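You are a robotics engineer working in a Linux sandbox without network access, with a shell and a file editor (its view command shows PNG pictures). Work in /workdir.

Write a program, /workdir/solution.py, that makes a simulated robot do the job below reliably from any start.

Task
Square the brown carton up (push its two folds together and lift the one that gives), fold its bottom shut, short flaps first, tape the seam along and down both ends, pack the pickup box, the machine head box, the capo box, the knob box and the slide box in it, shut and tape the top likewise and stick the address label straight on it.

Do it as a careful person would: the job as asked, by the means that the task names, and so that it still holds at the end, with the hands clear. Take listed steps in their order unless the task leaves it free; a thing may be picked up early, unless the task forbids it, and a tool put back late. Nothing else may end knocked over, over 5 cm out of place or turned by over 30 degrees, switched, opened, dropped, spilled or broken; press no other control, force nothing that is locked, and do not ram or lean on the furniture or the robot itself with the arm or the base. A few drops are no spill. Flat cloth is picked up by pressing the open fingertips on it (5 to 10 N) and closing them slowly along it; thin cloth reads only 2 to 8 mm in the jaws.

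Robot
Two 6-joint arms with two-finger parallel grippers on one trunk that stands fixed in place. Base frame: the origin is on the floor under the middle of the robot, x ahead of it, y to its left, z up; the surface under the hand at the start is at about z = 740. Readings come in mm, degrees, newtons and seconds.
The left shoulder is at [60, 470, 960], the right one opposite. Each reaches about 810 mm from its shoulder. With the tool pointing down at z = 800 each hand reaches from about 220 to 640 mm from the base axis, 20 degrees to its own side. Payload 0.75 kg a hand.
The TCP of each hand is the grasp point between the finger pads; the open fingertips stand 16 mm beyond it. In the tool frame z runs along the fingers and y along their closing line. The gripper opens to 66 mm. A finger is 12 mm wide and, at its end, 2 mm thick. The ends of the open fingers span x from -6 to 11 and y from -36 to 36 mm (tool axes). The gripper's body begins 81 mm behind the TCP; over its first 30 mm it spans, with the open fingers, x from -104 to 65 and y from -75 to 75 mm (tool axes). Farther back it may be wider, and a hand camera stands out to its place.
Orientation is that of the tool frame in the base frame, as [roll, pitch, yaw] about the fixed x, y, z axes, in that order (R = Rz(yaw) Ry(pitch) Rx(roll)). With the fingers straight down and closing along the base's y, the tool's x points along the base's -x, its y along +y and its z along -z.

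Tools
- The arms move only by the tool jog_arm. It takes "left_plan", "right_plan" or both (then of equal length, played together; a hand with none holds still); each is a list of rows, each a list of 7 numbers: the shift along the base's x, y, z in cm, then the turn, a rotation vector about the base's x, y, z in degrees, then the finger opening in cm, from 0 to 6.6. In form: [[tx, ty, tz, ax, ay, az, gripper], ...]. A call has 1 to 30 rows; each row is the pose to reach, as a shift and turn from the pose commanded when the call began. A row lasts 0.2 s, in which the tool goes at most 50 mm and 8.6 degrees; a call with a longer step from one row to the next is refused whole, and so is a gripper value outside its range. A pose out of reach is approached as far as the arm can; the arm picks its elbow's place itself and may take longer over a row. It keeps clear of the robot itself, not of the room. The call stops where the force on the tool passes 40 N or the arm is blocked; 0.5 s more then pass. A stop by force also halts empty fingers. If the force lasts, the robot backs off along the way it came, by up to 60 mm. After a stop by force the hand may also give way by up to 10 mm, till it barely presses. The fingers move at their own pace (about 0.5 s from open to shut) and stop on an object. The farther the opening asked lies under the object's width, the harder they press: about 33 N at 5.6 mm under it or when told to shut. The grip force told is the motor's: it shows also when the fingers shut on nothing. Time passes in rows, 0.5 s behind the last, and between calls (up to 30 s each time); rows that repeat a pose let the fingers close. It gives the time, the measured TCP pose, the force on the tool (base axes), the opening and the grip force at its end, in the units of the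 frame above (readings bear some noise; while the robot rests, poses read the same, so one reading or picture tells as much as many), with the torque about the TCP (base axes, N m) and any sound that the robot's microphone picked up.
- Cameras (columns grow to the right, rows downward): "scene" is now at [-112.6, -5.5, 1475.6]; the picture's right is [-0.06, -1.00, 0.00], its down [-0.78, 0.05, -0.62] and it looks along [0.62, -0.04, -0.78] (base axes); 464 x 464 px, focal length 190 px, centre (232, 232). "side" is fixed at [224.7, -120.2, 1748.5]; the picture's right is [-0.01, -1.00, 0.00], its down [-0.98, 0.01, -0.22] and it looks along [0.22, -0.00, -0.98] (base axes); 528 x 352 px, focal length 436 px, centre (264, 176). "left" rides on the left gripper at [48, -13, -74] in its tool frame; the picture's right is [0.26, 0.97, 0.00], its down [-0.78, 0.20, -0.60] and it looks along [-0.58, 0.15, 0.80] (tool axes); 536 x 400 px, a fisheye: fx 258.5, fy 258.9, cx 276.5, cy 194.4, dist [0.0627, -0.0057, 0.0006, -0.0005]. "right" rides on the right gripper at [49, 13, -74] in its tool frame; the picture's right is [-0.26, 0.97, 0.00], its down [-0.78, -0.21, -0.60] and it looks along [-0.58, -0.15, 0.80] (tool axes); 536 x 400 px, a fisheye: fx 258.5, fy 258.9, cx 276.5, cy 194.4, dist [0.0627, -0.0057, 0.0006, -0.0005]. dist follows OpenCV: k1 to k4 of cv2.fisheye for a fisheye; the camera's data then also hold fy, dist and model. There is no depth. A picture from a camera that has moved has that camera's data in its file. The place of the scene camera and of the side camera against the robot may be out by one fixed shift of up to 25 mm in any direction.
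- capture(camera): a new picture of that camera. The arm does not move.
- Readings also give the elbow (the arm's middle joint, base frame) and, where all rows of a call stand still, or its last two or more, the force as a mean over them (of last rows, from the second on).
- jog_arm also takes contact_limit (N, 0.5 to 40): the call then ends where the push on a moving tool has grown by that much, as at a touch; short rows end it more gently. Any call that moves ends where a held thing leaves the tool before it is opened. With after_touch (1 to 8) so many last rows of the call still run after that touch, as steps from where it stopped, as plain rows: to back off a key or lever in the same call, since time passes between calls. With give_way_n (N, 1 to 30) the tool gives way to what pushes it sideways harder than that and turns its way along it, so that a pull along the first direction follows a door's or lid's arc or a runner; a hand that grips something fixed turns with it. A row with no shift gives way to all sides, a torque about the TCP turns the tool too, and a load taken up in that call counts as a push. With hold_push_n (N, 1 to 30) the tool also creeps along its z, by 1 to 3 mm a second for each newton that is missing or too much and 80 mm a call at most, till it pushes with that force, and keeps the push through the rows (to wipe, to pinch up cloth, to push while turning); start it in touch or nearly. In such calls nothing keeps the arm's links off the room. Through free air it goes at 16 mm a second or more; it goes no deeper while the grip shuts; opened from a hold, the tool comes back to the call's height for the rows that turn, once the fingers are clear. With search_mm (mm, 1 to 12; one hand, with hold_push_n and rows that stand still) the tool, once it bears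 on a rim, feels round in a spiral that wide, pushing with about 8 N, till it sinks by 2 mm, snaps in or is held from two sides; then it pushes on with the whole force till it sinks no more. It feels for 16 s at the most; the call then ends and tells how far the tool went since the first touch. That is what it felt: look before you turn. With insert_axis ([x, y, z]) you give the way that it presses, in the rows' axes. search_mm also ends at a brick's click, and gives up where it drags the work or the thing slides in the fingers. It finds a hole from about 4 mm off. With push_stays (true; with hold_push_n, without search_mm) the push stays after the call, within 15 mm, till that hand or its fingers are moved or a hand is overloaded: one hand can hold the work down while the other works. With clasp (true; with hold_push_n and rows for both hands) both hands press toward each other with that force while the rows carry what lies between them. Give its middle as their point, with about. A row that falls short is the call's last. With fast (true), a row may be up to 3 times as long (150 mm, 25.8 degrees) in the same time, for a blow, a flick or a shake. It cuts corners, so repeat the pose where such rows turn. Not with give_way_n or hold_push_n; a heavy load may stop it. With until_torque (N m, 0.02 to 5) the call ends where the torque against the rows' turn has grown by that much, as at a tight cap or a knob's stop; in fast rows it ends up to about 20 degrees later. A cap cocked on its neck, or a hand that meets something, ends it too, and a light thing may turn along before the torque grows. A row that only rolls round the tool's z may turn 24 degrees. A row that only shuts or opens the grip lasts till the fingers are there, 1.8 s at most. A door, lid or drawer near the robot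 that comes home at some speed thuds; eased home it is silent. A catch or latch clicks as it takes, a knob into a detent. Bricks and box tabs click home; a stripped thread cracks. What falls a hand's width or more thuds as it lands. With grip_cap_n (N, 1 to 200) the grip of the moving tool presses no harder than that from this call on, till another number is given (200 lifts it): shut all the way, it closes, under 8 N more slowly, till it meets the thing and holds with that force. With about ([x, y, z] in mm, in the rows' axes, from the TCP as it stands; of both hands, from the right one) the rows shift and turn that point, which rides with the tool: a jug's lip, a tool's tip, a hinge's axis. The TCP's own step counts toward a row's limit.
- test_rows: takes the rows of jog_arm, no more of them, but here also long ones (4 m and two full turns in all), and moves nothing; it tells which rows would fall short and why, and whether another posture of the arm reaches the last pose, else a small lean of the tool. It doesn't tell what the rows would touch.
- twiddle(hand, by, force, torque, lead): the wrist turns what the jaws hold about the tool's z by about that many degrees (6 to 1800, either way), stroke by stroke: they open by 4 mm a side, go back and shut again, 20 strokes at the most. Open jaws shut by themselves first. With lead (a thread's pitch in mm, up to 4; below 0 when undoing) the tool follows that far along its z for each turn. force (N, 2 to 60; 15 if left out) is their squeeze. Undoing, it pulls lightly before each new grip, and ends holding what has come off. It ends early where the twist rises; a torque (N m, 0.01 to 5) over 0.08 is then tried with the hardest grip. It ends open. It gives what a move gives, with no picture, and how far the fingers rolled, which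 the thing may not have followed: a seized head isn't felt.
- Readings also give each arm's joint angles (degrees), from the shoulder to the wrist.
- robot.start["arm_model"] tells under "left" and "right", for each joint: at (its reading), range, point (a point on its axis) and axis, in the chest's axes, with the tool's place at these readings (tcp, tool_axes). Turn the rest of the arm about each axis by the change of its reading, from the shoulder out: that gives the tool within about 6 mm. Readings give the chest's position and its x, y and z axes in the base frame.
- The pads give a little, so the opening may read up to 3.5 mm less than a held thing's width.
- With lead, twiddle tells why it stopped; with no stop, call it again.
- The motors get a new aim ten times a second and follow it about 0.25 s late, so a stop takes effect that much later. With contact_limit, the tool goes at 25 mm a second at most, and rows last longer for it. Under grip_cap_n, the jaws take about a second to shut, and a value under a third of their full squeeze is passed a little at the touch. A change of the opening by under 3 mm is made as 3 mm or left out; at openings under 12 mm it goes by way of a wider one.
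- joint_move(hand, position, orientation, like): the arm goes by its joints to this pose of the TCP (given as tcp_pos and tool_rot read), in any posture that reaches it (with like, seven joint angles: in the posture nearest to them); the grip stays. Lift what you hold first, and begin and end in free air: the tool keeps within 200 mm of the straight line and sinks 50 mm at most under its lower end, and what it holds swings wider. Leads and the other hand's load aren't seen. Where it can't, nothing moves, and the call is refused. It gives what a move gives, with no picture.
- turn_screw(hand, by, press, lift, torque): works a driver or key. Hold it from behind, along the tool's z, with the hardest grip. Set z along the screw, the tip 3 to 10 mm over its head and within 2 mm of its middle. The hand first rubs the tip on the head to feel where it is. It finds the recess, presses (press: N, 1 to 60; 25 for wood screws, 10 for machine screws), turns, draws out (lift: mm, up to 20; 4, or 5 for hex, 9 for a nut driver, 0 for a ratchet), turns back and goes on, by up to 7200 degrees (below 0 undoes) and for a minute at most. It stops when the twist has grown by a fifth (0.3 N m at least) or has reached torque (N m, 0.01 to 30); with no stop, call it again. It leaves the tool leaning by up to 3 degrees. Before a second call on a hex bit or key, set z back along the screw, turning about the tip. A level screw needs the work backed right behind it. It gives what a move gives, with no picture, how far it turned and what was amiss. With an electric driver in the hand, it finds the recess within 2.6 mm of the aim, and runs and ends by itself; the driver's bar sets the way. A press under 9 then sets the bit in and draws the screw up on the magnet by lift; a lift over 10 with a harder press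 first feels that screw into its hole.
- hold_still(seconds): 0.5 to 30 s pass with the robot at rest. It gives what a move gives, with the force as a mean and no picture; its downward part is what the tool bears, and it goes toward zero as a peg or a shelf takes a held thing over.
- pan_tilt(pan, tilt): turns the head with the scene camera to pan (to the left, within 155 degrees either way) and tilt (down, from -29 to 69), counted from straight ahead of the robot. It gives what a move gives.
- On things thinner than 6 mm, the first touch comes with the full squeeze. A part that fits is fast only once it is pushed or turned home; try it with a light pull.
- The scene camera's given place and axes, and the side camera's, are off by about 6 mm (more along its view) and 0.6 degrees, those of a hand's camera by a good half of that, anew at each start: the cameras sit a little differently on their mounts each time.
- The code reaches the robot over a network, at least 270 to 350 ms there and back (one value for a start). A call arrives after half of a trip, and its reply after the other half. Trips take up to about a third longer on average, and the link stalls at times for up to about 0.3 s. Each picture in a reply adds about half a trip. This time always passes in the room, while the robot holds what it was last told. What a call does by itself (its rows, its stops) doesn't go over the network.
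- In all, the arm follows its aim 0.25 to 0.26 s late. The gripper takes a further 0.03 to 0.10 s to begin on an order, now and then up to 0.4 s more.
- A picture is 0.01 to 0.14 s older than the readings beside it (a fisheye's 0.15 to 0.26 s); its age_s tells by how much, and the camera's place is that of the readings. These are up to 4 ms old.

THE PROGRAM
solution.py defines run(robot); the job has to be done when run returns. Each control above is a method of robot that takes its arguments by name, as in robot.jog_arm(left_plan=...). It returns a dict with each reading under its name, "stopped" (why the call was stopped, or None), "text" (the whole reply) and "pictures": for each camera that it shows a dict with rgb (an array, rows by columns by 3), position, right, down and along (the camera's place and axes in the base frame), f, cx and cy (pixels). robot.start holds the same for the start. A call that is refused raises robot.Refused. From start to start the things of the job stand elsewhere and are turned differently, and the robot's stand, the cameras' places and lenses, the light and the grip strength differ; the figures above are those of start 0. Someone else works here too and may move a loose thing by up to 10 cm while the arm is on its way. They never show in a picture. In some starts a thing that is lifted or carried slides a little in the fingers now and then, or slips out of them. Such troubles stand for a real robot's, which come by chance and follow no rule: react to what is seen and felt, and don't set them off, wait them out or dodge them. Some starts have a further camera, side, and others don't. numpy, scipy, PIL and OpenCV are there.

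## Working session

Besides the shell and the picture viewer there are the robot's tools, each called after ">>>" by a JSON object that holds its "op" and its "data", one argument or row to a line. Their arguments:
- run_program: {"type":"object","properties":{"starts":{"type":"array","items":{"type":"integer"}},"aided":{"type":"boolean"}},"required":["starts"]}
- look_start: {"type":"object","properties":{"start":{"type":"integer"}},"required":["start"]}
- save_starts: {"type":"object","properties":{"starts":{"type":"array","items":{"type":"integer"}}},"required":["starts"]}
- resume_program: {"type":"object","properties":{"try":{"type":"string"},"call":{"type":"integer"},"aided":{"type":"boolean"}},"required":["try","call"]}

Start 0 reads:
clock: 0.0
left_tcp_pos: [288.6, 33.0, 1039.7]
left_tool_rot: [179.4, -0.2, 180.0]
left_contact_force: [-0.5, 0.3, 0.4]
left_moment: [-0.02, 0.0, 0.03]
left_gripper_width: 66.1
left_grip_force: 0.0
left_joint angles: [62.4, 29.5, 0.0, 51.4, 0.0, 99.8, 62.3]
left_elbow: [152.1, 293.1, 1192.1]
right_tcp_pos: [361.5, -344.9, 1038.9]
right_tool_rot: [-179.9, -0.5, -179.9]
right_contact_force: [-0.1, -0.5, 0.1]
right_moment: [0.01, 0.03, 0.02]
right_gripper_width: 66.1
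right_grip_force: 0.1
right_joint angles: [22.5, -5.8, 0.0, 100.7, 0.1, 85.6, 22.4]
right_elbow: [87.0, -458.9, 1263.9]
chest position: [0.2, -0.1, 959.9]
chest axes: [[1.0, 0.0, 0.0], [0.0, 1.0, 0.0], [0.0, 0.0, 1.0]]
head pan, tilt: [-3.4, 51.7]
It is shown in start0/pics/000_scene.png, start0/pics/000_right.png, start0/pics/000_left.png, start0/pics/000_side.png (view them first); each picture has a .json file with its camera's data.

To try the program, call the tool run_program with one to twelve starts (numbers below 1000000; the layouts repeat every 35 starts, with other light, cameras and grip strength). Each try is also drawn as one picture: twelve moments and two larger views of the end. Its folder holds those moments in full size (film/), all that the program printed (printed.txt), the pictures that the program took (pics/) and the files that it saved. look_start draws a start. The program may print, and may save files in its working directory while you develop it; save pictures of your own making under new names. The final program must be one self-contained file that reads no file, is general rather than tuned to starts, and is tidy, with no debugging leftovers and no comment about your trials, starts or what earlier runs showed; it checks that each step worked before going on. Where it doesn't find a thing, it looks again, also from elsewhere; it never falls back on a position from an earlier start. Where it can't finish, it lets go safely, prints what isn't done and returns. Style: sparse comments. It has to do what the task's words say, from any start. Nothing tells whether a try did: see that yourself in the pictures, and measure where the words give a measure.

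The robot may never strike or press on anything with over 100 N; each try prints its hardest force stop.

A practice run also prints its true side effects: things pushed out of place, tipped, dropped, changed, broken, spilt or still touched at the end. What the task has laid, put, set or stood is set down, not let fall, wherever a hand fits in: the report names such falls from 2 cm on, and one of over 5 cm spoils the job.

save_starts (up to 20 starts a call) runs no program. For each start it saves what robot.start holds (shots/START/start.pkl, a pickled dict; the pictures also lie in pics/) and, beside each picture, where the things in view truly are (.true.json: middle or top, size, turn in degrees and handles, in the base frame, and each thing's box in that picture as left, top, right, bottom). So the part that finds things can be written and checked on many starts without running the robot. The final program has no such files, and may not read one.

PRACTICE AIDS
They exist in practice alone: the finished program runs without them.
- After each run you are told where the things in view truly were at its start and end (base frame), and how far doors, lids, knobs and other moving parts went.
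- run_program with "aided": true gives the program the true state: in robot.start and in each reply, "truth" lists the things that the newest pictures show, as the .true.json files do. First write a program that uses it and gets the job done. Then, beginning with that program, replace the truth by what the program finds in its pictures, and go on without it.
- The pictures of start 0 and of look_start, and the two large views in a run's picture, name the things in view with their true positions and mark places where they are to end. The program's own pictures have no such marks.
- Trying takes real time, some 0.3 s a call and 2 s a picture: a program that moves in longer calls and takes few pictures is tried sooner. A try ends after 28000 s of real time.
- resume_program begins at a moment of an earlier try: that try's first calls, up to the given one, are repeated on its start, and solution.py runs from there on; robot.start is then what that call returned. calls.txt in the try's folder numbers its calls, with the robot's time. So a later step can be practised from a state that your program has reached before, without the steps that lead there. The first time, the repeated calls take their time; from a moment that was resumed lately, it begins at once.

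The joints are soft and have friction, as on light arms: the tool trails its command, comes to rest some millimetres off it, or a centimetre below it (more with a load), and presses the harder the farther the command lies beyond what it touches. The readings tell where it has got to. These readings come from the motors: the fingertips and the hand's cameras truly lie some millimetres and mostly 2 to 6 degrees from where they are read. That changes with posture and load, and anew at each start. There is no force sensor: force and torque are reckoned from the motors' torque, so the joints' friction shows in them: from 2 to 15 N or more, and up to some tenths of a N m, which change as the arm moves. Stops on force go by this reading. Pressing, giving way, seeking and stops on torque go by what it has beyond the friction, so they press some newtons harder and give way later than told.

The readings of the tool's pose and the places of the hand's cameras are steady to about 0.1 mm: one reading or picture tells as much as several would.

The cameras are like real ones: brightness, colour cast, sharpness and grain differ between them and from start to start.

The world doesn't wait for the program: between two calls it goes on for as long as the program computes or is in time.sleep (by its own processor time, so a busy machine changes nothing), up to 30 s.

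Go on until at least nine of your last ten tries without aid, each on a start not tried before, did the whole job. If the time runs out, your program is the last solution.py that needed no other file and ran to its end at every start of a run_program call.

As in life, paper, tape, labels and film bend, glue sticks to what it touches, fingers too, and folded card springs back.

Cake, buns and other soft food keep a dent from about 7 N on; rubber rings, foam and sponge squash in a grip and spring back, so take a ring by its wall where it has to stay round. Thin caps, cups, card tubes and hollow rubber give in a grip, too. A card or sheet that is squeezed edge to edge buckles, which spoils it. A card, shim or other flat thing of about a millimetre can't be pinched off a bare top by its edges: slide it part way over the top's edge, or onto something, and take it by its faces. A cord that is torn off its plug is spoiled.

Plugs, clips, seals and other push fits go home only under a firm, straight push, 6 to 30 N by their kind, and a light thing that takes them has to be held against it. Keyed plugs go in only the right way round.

```bash
cd /workdir; ls -laR . | head -60; nproc; free -g; python3 -c "import numpy, scipy, cv2, PIL; print(numpy.__version__, scipy.__version__, cv2.__version__, PIL.__version__)"; python3 --version
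```

```text
.:
total 16
drwxr-xr-x  4 agent agent 4096 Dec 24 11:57 .
drwxr-xr-x 22 root  root  4096 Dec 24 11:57 ..
drwxr-xr-x  2 agent agent 4096 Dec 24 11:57 pics
drwxr-xr-x  3 agent agent 4096 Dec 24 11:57 start0

./pics:
total 8
drwxr-xr-x 2 agent agent 4096 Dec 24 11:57 .
drwxr-xr-x 4 agent agent 4096 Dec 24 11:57 ..

./start0:
total 12
drwxr-xr-x 3 agent agent 4096 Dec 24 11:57 .
drwxr-xr-x 4 agent agent 4096 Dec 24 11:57 ..
drwxr-xr-x 2 agent agent 4096 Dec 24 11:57 pics

./start0/pics:
total 1260
drwxr-xr-x 2 agent agent   4096 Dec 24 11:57 .
drwxr-xr-x 3 agent agent   4096 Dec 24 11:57 ..
-rw-r--r-- 1 agent agent    270 Jan  1  1970 000_left.json
-rw-r--r-- 1 agent agent 338157 Jan  1  1970 000_left.png
-rw-r--r-- 1 agent agent    274 Jan  1  1970 000_right.json
-rw-r--r-- 1 agent agent 298277 Jan  1  1970 000_right.png
-rw-r--r-- 1 agent agent    195 Jan  1  1970 000_scene.json
-rw-r--r-- 1 agent agent 312624 Jan  1  1970 000_scene.png
-rw-r--r-- 1 agent agent    192 Jan  1  1970 000_side.json
-rw-r--r-- 1 agent agent 310921 Jan  1  1970 000_side.png
2
               total        used        free      shared  buff/cache   available
Mem:               3           0           3           0           0           3
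Swap:              0           0           0
2.3.5 1.16.1 4.12.0 12.3.0
Python 3.13.15
```

View /workdir/start0/pics/000_scene.png

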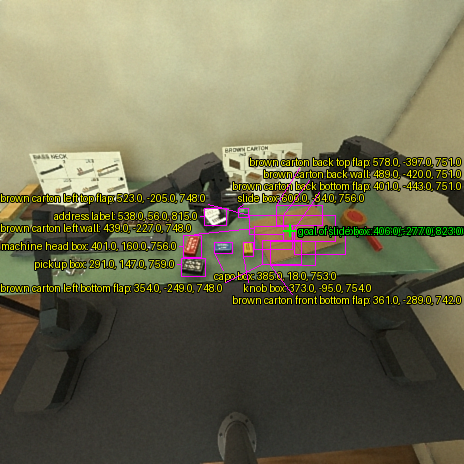

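View /workdir/start0/pics/000_side.png

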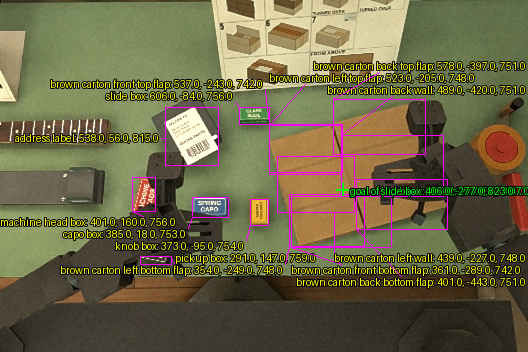

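View /workdir/start0/pics/000_left.png

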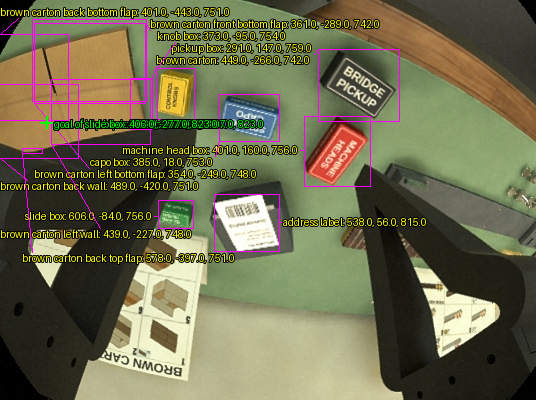

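View /workdir/start0/pics/000_right.png

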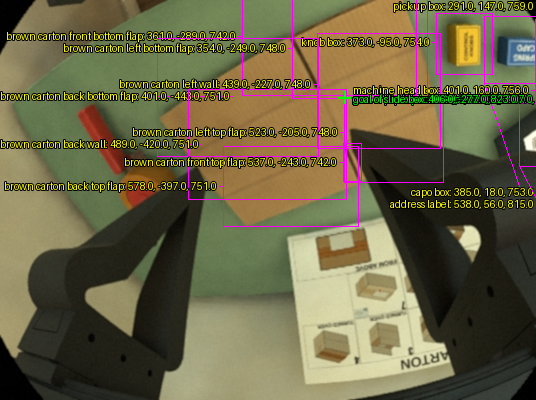

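>>> {"op": "save_starts", "data": {
  "starts": [0,1,2,3,4,5,6,7,8,9,10,11,12,13,14,15,16,17,18,19]
}}

```text
shots/0: start.pkl, pics/000_scene.true.json, pics/000_right.true.json, pics/000_left.true.json, pics/000_side.true.json
shots/1: start.pkl, pics/000_scene.true.json, pics/000_right.true.json, pics/000_left.true.json, pics/000_side.true.json
shots/2: start.pkl, pics/000_scene.true.json, pics/000_right.true.json, pics/000_left.true.json, pics/000_side.true.json
shots/3: start.pkl, pics/000_scene.true.json, pics/000_right.true.json, pics/000_left.true.json, pics/000_side.true.json
shots/4: start.pkl, pics/000_scene.true.json, pics/000_right.true.json, pics/000_left.true.json, pics/000_side.true.json
shots/5: start.pkl, pics/000_scene.true.json, pics/000_right.true.json, pics/000_left.true.json, pics/000_side.true.json
shots/6: start.pkl, pics/000_scene.true.json, pics/000_right.true.json, pics/000_left.true.json, pics/000_side.true.json
shots/7: start.pkl, pics/000_scene.true.json, pics/000_right.true.json, pics/000_left.true.json, pics/000_side.true.json
shots/8: start.pkl, pics/000_scene.true.json, pics/000_right.true.json, pics/000_left.true.json, pics/000_side.true.json
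shots/9: start.pkl, pics/000_scene.true.json, pics/000_right.true.json, pics/000_left.true.json, pics/000_side.true.json
shots/10: start.pkl, pics/000_scene.true.json, pics/000_right.true.json, pics/000_left.true.json, pics/000_side.true.json
shots/11: start.pkl, pics/000_scene.true.json, pics/000_right.true.json, pics/000_left.true.json, pics/000_side.true.json
shots/12: start.pkl, pics/000_scene.true.json, pics/000_right.true.json, pics/000_left.true.json, pics/000_side.true.json
shots/13: start.pkl, pics/000_scene.true.json, pics/000_right.true.json, pics/000_left.true.json, pics/000_side.true.json
shots/14: start.pkl, pics/000_scene.true.json, pics/000_right.true.json, pics/000_left.true.json, pics/000_side.true.json
shots/15: start.pkl, pics/000_scene.true.json, pics/000_right.true.json, pics/000_left.true.json, pics/000_side.true.json
shots/16: start.pkl, pics/000_scene.true.json, pics/000_right.true.json, pics/000_left.true.json, pics/000_side.true.json
shots/17: start.pkl, pics/000_scene.true.json, pics/000_right.true.json, pics/000_left.true.json, pics/000_side.true.json
shots/18: start.pkl, pics/000_scene.true.json, pics/000_right.true.json, pics/000_left.true.json, pics/000_side.true.json
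shots/19: start.pkl, pics/000_scene.true.json, pics/000_right.true.json, pics/000_left.true.json, pics/000_side.true.json
```

```bash
cd /workdir; cat start0/pics/*.json; ls -R shots | head -40
```

```text
{"position": [240.1, 18.7, 1114.1], "right": [-0.2563, 0.9666, 0.0107], "down": [0.7779, 0.1996, 0.5958], "along": [0.5738, 0.161, -0.803], "f": 258.5, "cx": 276.5, "cy": 194.4, "fy": 258.9, "dist": [0.0627, -0.0057, 0.0006, -0.0005], "model": "fisheye", "age_s": 0.162}{"position": [311.4, -331.4, 1112.1], "right": [0.2543, 0.9671, -0.005], "down": [0.7809, -0.2023, 0.591], "along": [0.5705, -0.1542, -0.8066], "f": 258.5, "cx": 276.5, "cy": 194.4, "fy": 258.9, "dist": [0.0627, -0.0057, 0.0006, -0.0005], "model": "fisheye", "age_s": 0.229}{"position": [-112.6, -5.5, 1475.6], "right": [-0.0586, -0.9983, 0.0], "down": [-0.7835, 0.046, -0.6197], "along": [0.6186, -0.0363, -0.7849], "f": 190.3, "cx": 232.0, "cy": 232.0, "age_s": 0.04}{"position": [224.7, -120.2, 1748.5], "right": [-0.008, -1.0, 0.0], "down": [-0.976, 0.0078, -0.2177], "along": [0.2177, -0.0017, -0.976], "f": 435.7, "cx": 264.0, "cy": 176.0, "age_s": 0.018}shots:
0
1
10
11
12
13
14
15
16
17
18
19
2
3
4
5
6
7
8
9

shots/0:
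pics
start.pkl

shots/0/pics:
000_left.json
000_left.png
000_left.true.json
000_right.json
000_right.png
000_right.true.json
000_scene.json
000_scene.png
000_scene.true.json
000_side.json
000_side.png
000_side.true.json
```

>>> {"op": "save_starts", "data": {
  "starts": [20,21,22,23,24,25,26,27,28,29,30,31,32,33,34]
}}

```text
shots/20: start.pkl, pics/000_scene.true.json, pics/000_right.true.json, pics/000_left.true.json, pics/000_side.true.json
shots/21: start.pkl, pics/000_scene.true.json, pics/000_right.true.json, pics/000_left.true.json, pics/000_side.true.json
shots/22: start.pkl, pics/000_scene.true.json, pics/000_right.true.json, pics/000_left.true.json, pics/000_side.true.json
shots/23: start.pkl, pics/000_scene.true.json, pics/000_right.true.json, pics/000_left.true.json, pics/000_side.true.json
shots/24: start.pkl, pics/000_scene.true.json, pics/000_right.true.json, pics/000_left.true.json, pics/000_side.true.json
shots/25: start.pkl, pics/000_scene.true.json, pics/000_right.true.json, pics/000_left.true.json, pics/000_side.true.json
shots/26: start.pkl, pics/000_scene.true.json, pics/000_right.true.json, pics/000_left.true.json, pics/000_side.true.json
shots/27: start.pkl, pics/000_scene.true.json, pics/000_right.true.json, pics/000_left.true.json, pics/000_side.true.json
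shots/28: start.pkl, pics/000_scene.true.json, pics/000_right.true.json, pics/000_left.true.json, pics/000_side.true.json
shots/29: start.pkl, pics/000_scene.true.json, pics/000_right.true.json, pics/000_left.true.json, pics/000_side.true.json
shots/30: start.pkl, pics/000_scene.true.json, pics/000_right.true.json, pics/000_left.true.json, pics/000_side.true.json
shots/31: start.pkl, pics/000_scene.true.json, pics/000_right.true.json, pics/000_left.true.json, pics/000_side.true.json
shots/32: start.pkl, pics/000_scene.true.json, pics/000_right.true.json, pics/000_left.true.json, pics/000_side.true.json
shots/33: start.pkl, pics/000_scene.true.json, pics/000_right.true.json, pics/000_left.true.json, pics/000_side.true.json
shots/34: start.pkl, pics/000_scene.true.json, pics/000_right.true.json, pics/000_left.true.json, pics/000_side.true.json
```

```bash
cd /workdir; python3 - <<'E'
import pickle, json, numpy as np
s=pickle.load(open('shots/0/start.pkl','rb'))
for k,v in s.items():
    if k=='pictures':
        for c,p in v.items(): print(c,{a:(b if a!='rgb' else b.shape) for a,b in p.items()})
    else: print(k,':',v)
for c in ['scene','side','left','right']:
    t=json.load(open(f'shots/0/pics/000_{c}.true.json'))
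    print(c)
    print(json.dumps(t)[:6000] if c=='scene' else len(t))
E
```

```text
stopped : None
text : clock: 0.0
left_tcp_pos: [288.6, 33.0, 1039.7]
left_tool_rot: [179.4, -0.2, 180.0]
left_contact_force: [-0.5, 0.3, 0.4]
left_moment: [-0.02, 0.0, 0.03]
left_gripper_width: 66.1
left_grip_force: 0.0
left_joint angles: [62.4, 29.5, 0.0, 51.4, 0.0, 99.8, 62.3]
left_elbow: [152.1, 293.1, 1192.1]
right_tcp_pos: [361.5, -344.9, 1038.9]
right_tool_rot: [-179.9, -0.5, -179.9]
right_contact_force: [-0.1, -0.5, 0.1]
right_moment: [0.01, 0.03, 0.02]
right_gripper_width: 66.1
right_grip_force: 0.1
right_joint angles: [22.5, -5.8, 0.0, 100.7, 0.1, 85.6, 22.4]
right_elbow: [87.0, -458.9, 1263.9]
chest position: [0.2, -0.1, 959.9]
chest axes: [[1.0, 0.0, 0.0], [0.0, 1.0, 0.0], [0.0, 0.0, 1.0]]
head pan, tilt: [-3.4, 51.7]
clock : 0.0
left_tcp_pos : [288.6, 33.0, 1039.7]
left_tool_rot : [179.4, -0.2, 180.0]
left_contact_force : [-0.5, 0.3, 0.4]
left_moment : [-0.02, 0.0, 0.03]
left_gripper_width : 66.1
left_grip_force : 0.0
left_joint angles : [62.4, 29.5, 0.0, 51.4, 0.0, 99.8, 62.3]
left_elbow : [152.1, 293.1, 1192.1]
right_tcp_pos : [361.5, -344.9, 1038.9]
right_tool_rot : [-179.9, -0.5, -179.9]
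right_contact_force : [-0.1, -0.5, 0.1]
right_moment : [0.01, 0.03, 0.02]
right_gripper_width : 66.1
right_grip_force : 0.1
right_joint angles : [22.5, -5.8, 0.0, 100.7, 0.1, 85.6, 22.4]
right_elbow : [87.0, -458.9, 1263.9]
chest position : [0.2, -0.1, 959.9]
chest axes : [[1.0, 0.0, 0.0], [0.0, 1.0, 0.0], [0.0, 0.0, 1.0]]
head pan, tilt : [-3.4, 51.7]
scene {'position': array([-112.6,   -5.5, 1475.6]), 'right': array([-0.0586, -0.9983,  0.    ]), 'down': array([-0.7835,  0.046 , -0.6197]), 'along': array([ 0.6186, -0.0363, -0.7849]), 'f': 190.3, 'cx': 232.0, 'cy': 232.0, 'age_s': 0.04, 'rgb': (464, 464, 3)}
right {'position': array([ 311.4, -331.4, 1112.1]), 'right': array([ 0.2543,  0.9671, -0.005 ]), 'down': array([ 0.7809, -0.2023,  0.591 ]), 'along': array([ 0.5705, -0.1542, -0.8066]), 'f': 258.5, 'cx': 276.5, 'cy': 194.4, 'fy': 258.9, 'dist': array([ 0.0627, -0.0057,  0.0006, -0.0005]), 'model': 'fisheye', 'age_s': 0.229, 'rgb': (400, 536, 3)}
left {'position': array([ 240.1,   18.7, 1114.1]), 'right': array([-0.2563,  0.9666,  0.0107]), 'down': array([0.7779, 0.1996, 0.5958]), 'along': array([ 0.5738,  0.161 , -0.803 ]), 'f': 258.5, 'cx': 276.5, 'cy': 194.4, 'fy': 258.9, 'dist': array([ 0.0627, -0.0057,  0.0006, -0.0005]), 'model': 'fisheye', 'age_s': 0.162, 'rgb': (400, 536, 3)}
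side {'position': array([ 224.7, -120.2, 1748.5]), 'right': array([-0.008, -1.   ,  0.   ]), 'down': array([-0.976 ,  0.0078, -0.2177]), 'along': array([ 0.2177, -0.0017, -0.976 ]), 'f': 435.7, 'cx': 264.0, 'cy': 176.0, 'age_s': 0.018, 'rgb': (352, 528, 3)}
arm_model : {'left': {'at': [62.41, 29.49, 0.0, 51.37, -0.03, 99.84, 62.35], 'range': [[-175.0, 175.0], [-104.0, 70.0], [0.0, 0.0], [2.0, 178.0], [-175.0, 175.0], [-105.0, 126.0], [-175.0, 175.0]], 'point': [[60.0, 470.0, -48.0], [60.0, 470.0, 0.0], [60.0, 470.0, 0.0], [152.4, 293.2, 231.8], [243.9, 118.2, 263.6], [289.6, 30.7, 279.5], [289.1, 31.8, 174.7]], 'axis': [[0.0, 0.0, -1.0], [0.8863, 0.4632, 0.0], [0.0, 0.0, 0.0], [0.8863, 0.4632, 0.0], [-0.4573, 0.875, -0.1589], [0.8862, 0.4632, 0.0005], [0.0052, -0.011, 0.9999]], 'slides': [False, False, False, False, False, False, False], 'tcp': [288.6, 32.9, 79.7], 'tool_axes': [[-1.0, 0.0002, 0.0044], [0.0002, 0.9999, 0.011], [-0.0044, 0.011, -0.9999]]}, 'right': {'at': [22.53, -5.75, 0.0, 100.72, 0.08, 85.58, 22.4], 'range': [[-175.0, 175.0], [-104.0, 70.0], [0.0, 0.0], [2.0, 178.0], [-175.0, 175.0], [-105.0, 126.0], [-175.0, 175.0]], 'point': [[60.0, -470.0, -48.1], [60.0, -470.0, 0.0], [60.0, -470.0, 0.0], [86.9, -458.8, 304.5], [271.0, -382.5, 287.1], [363.0, -344.3, 278.5], [362.0, -344.6, 173.8]], 'axis': [[0.0, 0.0, 1.0], [-0.3831, 0.9237, 0.0], [0.0, 0.0, 0.0], [-0.3831, 0.9237, 0.0], [0.9202, 0.3817, -0.0866], [-0.383, 0.9237, 0.0014], [-0.0094, -0.0024, -1.0]], 'slides': [False, False, False, False, False, False, False], 'tcp': [361.2, -344.8, 78.8], 'tool_axes': [[-1.0, -0.0013, 0.0086], [-0.0014, 1.0, -0.0023], [-0.0086, -0.0024, -1.0]]}}
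scene
{"time_s": 0.0, "things": [{"name": "brown carton", "centre": [449.0, -266.0, 742.0], "size": [240.0, 101.0, 4.0], "yaw": -75.0, "tilt": 0, "foot_top_z": [740.0, 743.0]}, {"name": "pickup box", "centre": [291.0, 147.0, 759.0], "size": [88.0, 52.0, 38.0], "yaw": 78.0, "tilt": 0, "foot_top_z": [740.0, 778.0], "box": [181, 258, 205, 276]}, {"name": "brown carton inside", "top": [406.0, -277.0, 823.0], "size": [228.0, 148.0], "yaw": -75.0}, {"name": "machine head box", "centre": [401.0, 160.0, 756.0], "size": [96.0, 52.0, 32.0], "yaw": -11.0, "tilt": 0, "foot_top_z": [740.0, 772.0], "box": [183, 235, 201, 257]}, {"name": "capo box", "centre": [385.0, 18.0, 753.0], "size": [78.0, 42.0, 26.0], "yaw": -90.0, "tilt": 0, "foot_top_z": [740.0, 766.0], "box": [214, 242, 232, 253]}, {"name": "knob box", "centre": [373.0, -95.0, 754.0], "size": [56.0, 40.0, 28.0], "yaw": 180.0, "tilt": 0, "foot_top_z": [740.0, 768.0], "box": [243, 242, 253, 256]}, {"name": "slide box", "centre": [606.0, -84.0, 756.0], "size": [72.0, 32.0, 32.0], "yaw": -89.0, "tilt": 0, "foot_top_z": [740.0, 772.0], "box": [238, 208, 248, 217]}, {"name": "address label", "centre": [538.0, 56.0, 815.0], "size": [76.0, 114.0, 0.0], "yaw": -60.0, "tilt": 0, "foot_top_z": [814.0, 816.0], "box": [204, 208, 226, 225]}, {"name": "brown carton front bottom flap", "centre": [361.0, -289.0, 742.0], "handles": [[319.0, -259.0, 742.0]], "moves": "turns", "axis": [-0.25, 0.97, 0.0], "pivot": [400.0, -278.0, 742.0], "now": 0.0, "shut_open": [90.0, 0.0], "box": [270, 241, 315, 265]}, {"name": "brown carton back bottom flap", "centre": [401.0, -443.0, 751.0], "handles": [[380.0, -489.0, 751.0]], "moves": "turns", "axis": [0.25, -0.97, 0.0], "pivot": [440.0, -433.0, 751.0], "now": 0.0, "shut_open": [90.0, 0.0], "box": [294, 229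, 345, 254]}, {"name": "brown carton left bottom flap", "centre": [354.0, -249.0, 748.0], "handles": [[329.0, -282.0, 749.0]], "moves": "turns", "axis": [0.25, -0.97, 0.03], "pivot": [394.0, -239.0, 748.0], "now": 0.0, "shut_open": [90.0, 0.0], "box": [262, 240, 301, 264]}, {"name": "brown carton back wall", "centre": [489.0, -420.0, 751.0], "moves": "turns", "axis": [-0.97, -0.25, 0.0], "pivot": [520.0, -536.0, 749.0], "now": 178.0, "shut_open": [90.0, 0.0], "box": [283, 215, 335, 241]}, {"name": "brown carton left wall", "centre": [439.0, -227.0, 748.0], "moves": "turns", "axis": [-0.97, -0.25, 0.0], "pivot": [459.0, -304.0, 749.0], "now": 2.0, "shut_open": [90.0, 0.0], "box": [254, 226, 292, 249]}, {"name": "brown carton front top flap", "centre": [537.0, -243.0, 742.0], "handles": [[569.0, -234.0, 742.0]], "moves": "turns", "axis": [0.25, -0.97, 0.0], "pivot": [498.0, -253.0, 742.0], "now": 0.0, "shut_open": [90.0, 0.0]}, {"name": "brown carton left top flap", "centre": [523.0, -205.0, 748.0], "handles": [[555.0, -197.0, 748.0]], "moves": "turns", "axis": [-0.25, 0.97, -0.03], "pivot": [484.0, -215.0, 748.0], "now": 0.0, "shut_open": [90.0, 0.0], "box": [249, 215, 283, 234]}, {"name": "brown carton back top flap", "centre": [578.0, -397.0, 751.0], "handles": [[609.0, -389.0, 751.0]], "moves": "turns", "axis": [-0.25, 0.97, 0.0], "pivot": [538.0, -407.0, 751.0], "now": 0.0, "shut_open": [90.0, 0.0], "box": [276, 205, 322, 225]}]}
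side
2
left
2
right
2
```

```bash
cd /workdir; mkdir -p v; python3 - <<'E'
from PIL import Image
for c in ['scene','side','left','right']:
    im=Image.open(f'shots/0/pics/000_{c}.png'); im.resize((im.width*3,im.height*3),Image.LANCZOS).save(f'v/s0_{c}.png')
E
```

```text
(no output)
```

View /workdir/v/s0_side.png

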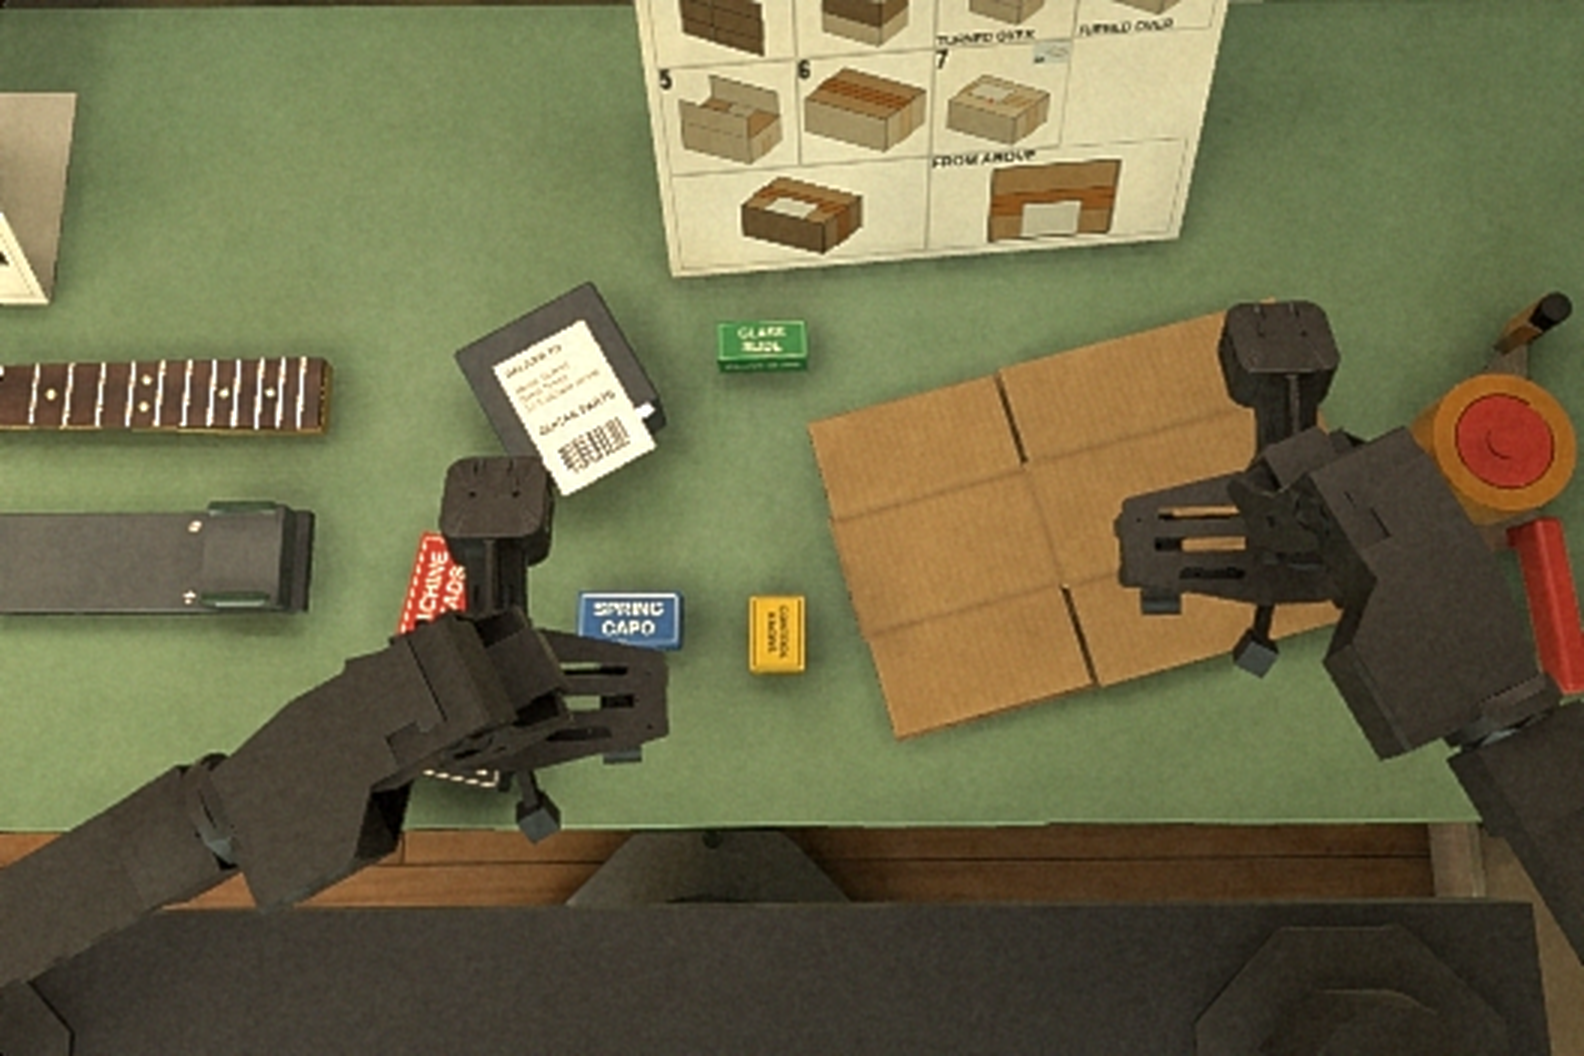

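View /workdir/v/s0_scene.png

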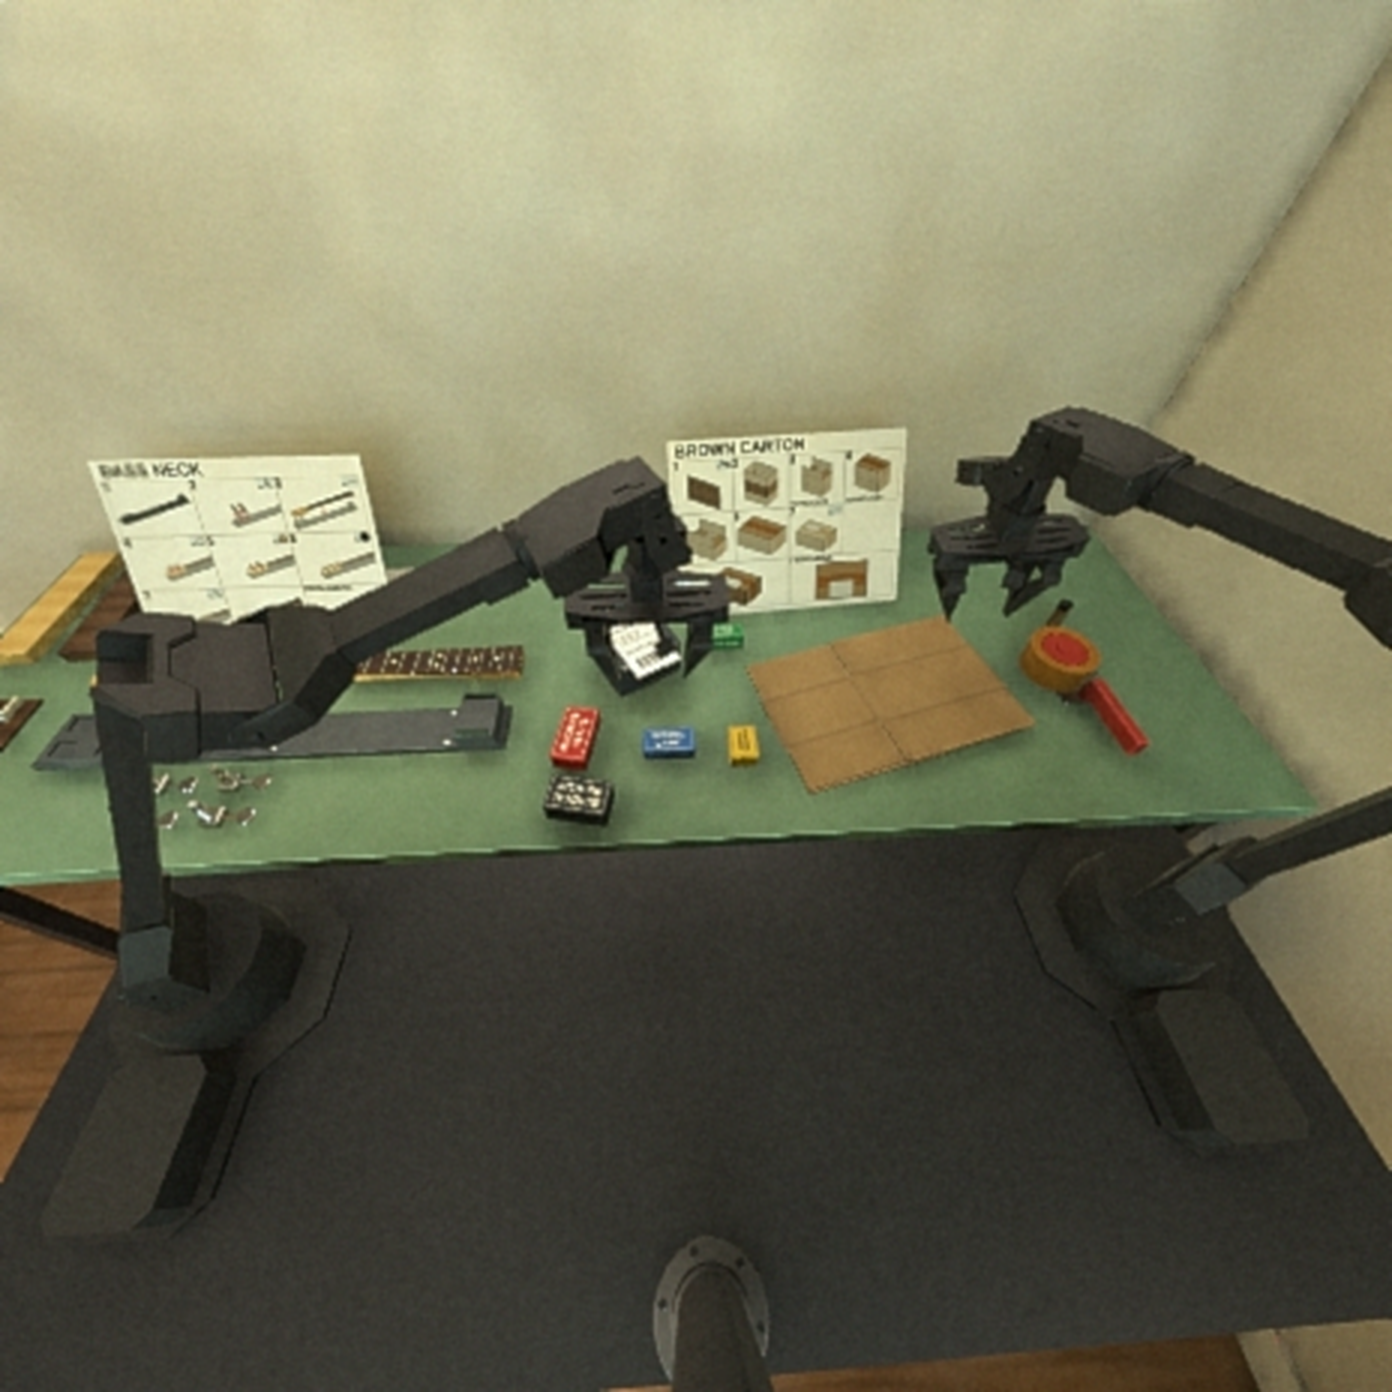

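```bash
cd /workdir; python3 - <<'E'
import pickle, json, numpy as np, os
from PIL import Image, ImageDraw
for i in range(35):
    s=pickle.load(open(f'shots/{i}/start.pkl','rb'))
    T={}
    for c in s['pictures']:
        for t in json.load(open(f'shots/{i}/pics/000_{c}.true.json'))['things']: T[t['name']]=t
    def f(n):
        t=T.get(n)
        return '-' if t is None else f"{[int(x) for x in t['centre']]}@{t.get('yaw'):.0f}"
    print(i,'side' in s['pictures'], 'carton',f('brown carton'),T['brown carton']['size'],'|',*[n[:4]+f(n) for n in ['pickup box','machine head box','capo box','knob box','slide box','address label']], [n for n in T if 'carton' not in n and 'box' not in n and 'label' not in n])
    print('    ',s['left_tcp_pos'],s['right_tcp_pos'],s['chest position'],s['head pan, tilt'],s['pictures']['scene']['position'],s['pictures']['scene']['f'], T['brown carton inside'])
ims=[]
for i in range(35):
    im=Image.open(f'shots/{i}/pics/000_scene.png').crop((40,130,464,320)); d=ImageDraw.Draw(im); d.text((2,2),str(i),fill='red'); ims.append(im)
for k in range(2):
    W=Image.new('RGB',(424*3,190*6))
    for j,im in enumerate(ims[k*18:k*18+18]): W.paste(im,((j%3)*424,(j//3)*190))
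    W.save(f'v/all{k}.png')
E
```

```text
0 True carton [449, -266, 742]@-75 [240.0, 101.0, 4.0] | pick[291, 147, 759]@78 mach[401, 160, 756]@-11 capo[385, 18, 753]@-90 knob[373, -95, 754]@180 slid[606, -84, 756]@-89 addr[538, 56, 815]@-60 []
     [288.6, 33.0, 1039.7] [361.5, -344.9, 1038.9] [0.2, -0.1, 959.9] [-3.4, 51.7] [-112.6   -5.5 1475.6] 190.3 {'name': 'brown carton inside', 'top': [406.0, -277.0, 823.0], 'size': [228.0, 148.0], 'yaw': -75.0}
1 True carton [438, -217, 742]@-67 [240.0, 101.0, 4.0] | pick[350, 136, 759]@-89 mach[455, 163, 756]@-52 capo[606, -79, 753]@22 knob[485, 35, 754]@28 slid[379, -15, 756]@-25 addr[604, 77, 815]@-61 []
     [286.8, 41.7, 1056.9] [354.7, -221.9, 1061.9] [0.1, 0.1, 960.0] [-6.6, 55.4] [-118.3  -10.3 1469.7] 180.0 {'name': 'brown carton inside', 'top': [397.0, -234.0, 823.0], 'size': [228.0, 148.0], 'yaw': -67.0}
2 True carton [412, -52, 742]@-85 [240.0, 101.0, 4.0] | pick[314, 264, 759]@-20 mach[439, 281, 756]@37 capo[366, 119, 753]@6 knob[666, 139, 754]@-137 slid[536, 142, 756]@-150 addr[584, 273, 815]@-98 []
     [400.2, 237.4, 1030.7] [337.3, -108.3, 1040.4] [0.1, 0.1, 960.0] [0.3, 49.0] [-1.0880e+02  4.0000e-01  1.4802e+03] 228.2 {'name': 'brown carton inside', 'top': [368.0, -56.0, 823.0], 'size': [228.0, 148.0], 'yaw': -85.0}
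3 True carton [428, -295, 742]@-90 [240.0, 101.0, 4.0] | pick[332, 25, 759]@-36 mach[425, 101, 756]@89 capo[350, -109, 753]@-120 knob[346, 160, 754]@94 slid[463, -110, 756]@166 addr[527, 24, 815]@-93 []
     [352.6, 33.6, 1025.2] [384.7, -320.5, 1063.1] [-0.1, 0.0, 959.9] [-18.3, 49.4] [-114.3  -30.7 1479.5] 172.9 {'name': 'brown carton inside', 'top': [384.0, -295.0, 823.0], 'size': [228.0, 148.0], 'yaw': -90.0}Traceback (most recent call last):
  File "<stdin>", line 11, in <module>
KeyError: 'brown carton'
```

View /workdir/v/all0.png

```text
The path /workdir/v/all0.png does not exist. Please provide a valid path.
```

```bash
cd /workdir; python3 - <<'E'
import pickle, json, numpy as np, os
from PIL import Image, ImageDraw
for i in range(35):
    s=pickle.load(open(f'shots/{i}/start.pkl','rb'))
    T={}
    for c in s['pictures']:
        for t in json.load(open(f'shots/{i}/pics/000_{c}.true.json'))['things']: T[t['name']]=t
    def f(n):
        t=T.get(n)
        return '-' if t is None else f"{[int(x) for x in t['centre'][:2]]}@{t.get('yaw'):.0f}".replace(' ','')
    print(i,int('side' in s['pictures']), 'C',f('brown carton'),'|',*[n[:4]+f(n) for n in ['pickup box','machine head box','capo box','knob box','slide box','address label']], [n for n in T if 'carton' not in n and 'box' not in n and 'label' not in n], T.get('brown carton inside',{}).get('size'),T.get('brown carton back wall',{}).get('centre'), s['pictures']['scene']['f'])
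ims=[]
for i in range(35):
    im=Image.open(f'shots/{i}/pics/000_scene.png').crop((40,130,464,320)); d=ImageDraw.Draw(im); d.text((2,2),str(i),fill='red'); ims.append(im)
for k in range(2):
    W=Image.new('RGB',(424*3,190*6))
    for j,im in enumerate(ims[k*18:k*18+18]): W.paste(im,((j%3)*424,(j//3)*190))
    W.save(f'v/all{k}.png')
E
```

```text
0 1 C [449,-266]@-75 | pick[291,147]@78 mach[401,160]@-11 capo[385,18]@-90 knob[373,-95]@180 slid[606,-84]@-89 addr[538,56]@-60 [] [228.0, 148.0] [489.0, -420.0, 751.0] 190.3
1 1 C [438,-217]@-67 | pick[350,136]@-89 mach[455,163]@-52 capo[606,-79]@22 knob[485,35]@28 slid[379,-15]@-25 addr[604,77]@-61 [] [228.0, 148.0] [500.0, -365.0, 751.0] 180.0
2 1 C [412,-52]@-85 | pick[314,264]@-20 mach[439,281]@37 capo[366,119]@6 knob[666,139]@-137 slid[536,142]@-150 addr[584,273]@-98 [] [228.0, 148.0] [425.0, -212.0, 751.0] 228.2
3 1 C [428,-295]@-90 | pick[332,25]@-36 mach[425,101]@89 capo[350,-109]@-120 knob[346,160]@94 slid[463,-110]@166 addr[527,24]@-93 [] [228.0, 148.0] [429.0, -455.0, 751.0] 172.9
4 1 C - | pick[352,203]@32 mach[473,198]@-23 capo[355,30]@-7 knob[429,-33]@178 slid[665,-127]@-1 addr[584,133]@-90 ['red tape gun'] [228.0, 148.0] [505.0, -373.0, 751.0] 219.1
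5 1 C [460,-280]@-90 | pick[329,28]@-58 mach[469,115]@-24 capo[329,-99]@-145 knob[475,-88]@3 slid[638,-185]@67 addr[570,20]@-90 [] [228.0, 148.0] [460.0, -440.0, 751.0] 207.3
6 1 C - | pick[347,170]@134 mach[464,0]@-170 capo[384,-96]@-2 knob[505,-86]@161 slid[605,-95]@0 addr[594,35]@-79 ['machine head'] [228.0, 148.0] [533.0, -473.0, 751.0] 174.8
7 1 C - | pick[345,184]@51 mach[454,183]@-62 capo[620,-61]@-89 knob[467,-40]@110 slid[431,64]@58 addr[597,100]@-106 [] [228.0, 148.0] [463.0, -412.0, 751.0] 193.9
8 1 C [431,-95]@-79 | pick[341,294]@-59 mach[438,252]@-81 capo[321,92]@88 knob[442,117]@174 slid[591,120]@82 addr[547,245]@-81 [] [228.0, 148.0] [463.0, -252.0, 751.0] 213.1
9 1 C - | pick[430,-12]@-89 mach[414,126]@20 capo[323,-82]@-87 knob[507,-63]@-145 slid[606,-99]@149 addr[607,31]@-86 [] [228.0, 148.0] [494.0, -432.0, 751.0] 219.0
10 1 C [444,-293]@-87 | pick[386,151]@47 mach[495,45]@-107 capo[331,5]@132 knob[433,-111]@15 slid[642,-175]@131 addr[597,43]@-101 [] [228.0, 148.0] [453.0, -453.0, 751.0] 218.4
11 1 C [397,-192]@-68 | pick[425,102]@-100 mach[445,238]@-155 capo[347,32]@-103 knob[497,52]@-84 slid[627,-131]@4 addr[578,171]@-73 [] [228.0, 148.0] [456.0, -341.0, 751.0] 239.8
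12 1 C [386,-117]@-71 | pick[283,275]@-86 mach[421,298]@48 capo[388,152]@116 knob[500,97]@130 slid[589,50]@34 addr[528,229]@-87 [] [228.0, 148.0] [439.0, -268.0, 751.0] 226.0
13 1 C - | pick[351,77]@-50 mach[483,89]@179 capo[464,222]@-45 knob[445,-37]@57 slid[669,-123]@-25 addr[609,91]@-121 ['red tape gun'] [228.0, 148.0] [496.0, -385.0, 751.0] 187.2
14 1 C [454,-138]@-90 | pick[292,195]@-88 mach[388,191]@-101 capo[311,38]@-94 knob[451,69]@-12 slid[616,55]@135 addr[557,184]@-100 [] [228.0, 148.0] [454.0, -298.0, 751.0] 174.7
15 1 C - | pick[359,172]@71 mach[445,130]@-93 capo[330,-47]@-119 knob[487,-22]@-151 slid[619,-41]@165 addr[570,120]@-90 [] [228.0, 148.0] [501.0, -390.0, 751.0] 201.8
16 1 C [362,-279]@-58 | pick[339,173]@68 mach[408,35]@-103 capo[307,-5]@91 knob[537,-139]@-70 slid[516,190]@115 addr[537,40]@-73 [] [228.0, 148.0] [447.0, -415.0, 751.0] 178.4
17 1 C - | pick[326,0]@-64 mach[470,106]@64 capo[370,-88]@-2 knob[654,-163]@76 slid[420,-8]@-123 addr[570,20]@-90 [] [228.0, 148.0] [460.0, -440.0, 751.0] 205.8
18 1 C [480,-218]@-96 | pick[343,64]@93 mach[443,165]@88 capo[568,-8]@-5 knob[441,-38]@31 slid[298,-227]@-113 addr[523,93]@-88 [] [228.0, 148.0] [462.0, -377.0, 751.0] 198.6
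19 1 C [399,-213]@-88 | pick[381,262]@104 mach[350,140]@-3 capo[303,-13]@-75 knob[387,-8]@32 slid[544,59]@136 addr[524,190]@-86 [] [228.0, 148.0] [403.0, -373.0, 751.0] 208.8
20 1 C [449,-114]@-72 | pick[465,287]@102 mach[428,164]@68 capo[327,122]@124 knob[588,58]@-26 slid[621,-58]@-55 addr[580,274]@-99 [] [228.0, 148.0] [499.0, -266.0, 751.0] 187.6
21 1 C [349,-101]@-87 | pick[286,120]@-81 mach[482,318]@170 capo[396,110]@-8 knob[569,-86]@-155 slid[375,219]@117 addr[576,178]@-106 [] [228.0, 148.0] [358.0, -260.0, 751.0] 197.8
22 1 C - | pick[332,221]@83 mach[437,58]@-4 capo[306,29]@-17 knob[589,-37]@-111 slid[611,70]@-28 addr[519,185]@-96 ['machine head', 'bass neck'] [228.0, 148.0] None 228.8
23 1 C [358,-119]@-76 | pick[303,216]@-33 mach[442,234]@-121 capo[543,-36]@-17 knob[349,67]@-5 slid[404,136]@-176 addr[569,150]@-71 [] [228.0, 148.0] [396.0, -274.0, 751.0] 195.9
24 1 C [324,-131]@-1 | pick[342,125]@-4 mach[321,325]@15 capo[459,111]@52 knob[298,219]@63 slid[550,118]@58 addr[506,249]@-96 [] [228.0, 148.0] [483.0, -132.0, 751.0] 193.6
25 1 C [411,-191]@-69 | pick[313,223]@-87 mach[409,158]@-169 capo[295,84]@176 knob[411,8]@37 slid[550,-8]@-155 addr[533,125]@-107 [] [228.0, 148.0] [469.0, -340.0, 751.0] 203.6
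26 1 C - | pick[303,52]@-8 mach[420,-19]@-99 capo[320,-138]@-2 knob[470,-165]@-99 slid[635,-149]@179 addr[520,-30]@-90 ['machine head', 'bass neck'] [228.0, 148.0] None 183.5
27 1 C [410,-130]@-90 | pick[288,184]@151 mach[415,273]@-82 capo[315,21]@-6 knob[335,94]@85 slid[409,156]@64 addr[520,170]@-90 [] [228.0, 148.0] [410.0, -290.0, 751.0] 225.4
28 1 C [399,-170]@-81 | pick[347,134]@39 mach[494,226]@94 capo[368,36]@9 knob[410,293]@-79 slid[653,108]@-142 addr[458,78]@-90 [] [228.0, 148.0] [424.0, -328.0, 751.0] 179.6
29 1 C [372,-229]@-76 | pick[419,50]@-9 mach[537,5]@-174 capo[321,32]@-110 knob[311,187]@-112 slid[544,-121]@9 addr[528,129]@-84 [] [228.0, 148.0] [411.0, -384.0, 751.0] 221.2
30 1 C [372,-224]@-88 | pick[305,80]@-86 mach[314,172]@-175 capo[300,-32]@129 knob[492,216]@65 slid[548,-181]@-85 addr[446,59]@-113 [] [228.0, 148.0] [378.0, -384.0, 751.0] 232.8
31 1 C - | pick[314,103]@-41 mach[438,-15]@100 capo[336,-45]@-26 knob[347,-156]@-135 slid[643,-151]@-94 addr[578,-27]@-71 [] [228.0, 148.0] [488.0, -479.0, 751.0] 216.2
32 1 C - | pick[394,148]@89 mach[418,266]@164 capo[289,74]@115 knob[419,43]@-63 slid[592,52]@-91 addr[520,170]@-90 [] [228.0, 148.0] [461.0, -309.0, 751.0] 228.9
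33 1 C [462,-90]@-89 | pick[345,211]@19 mach[479,215]@9 capo[389,91]@-53 knob[513,127]@-131 slid[600,93]@-94 addr[627,212]@-79 [] [228.0, 148.0] [467.0, -250.0, 751.0] 233.7
34 1 C [360,-180]@-90 | pick[421,4]@180 mach[542,6]@168 capo[365,104]@-110 knob[364,224]@-41 slid[536,-112]@-180 addr[470,120]@-90 [] [228.0, 148.0] [360.0, -340.0, 751.0] 236.7
```

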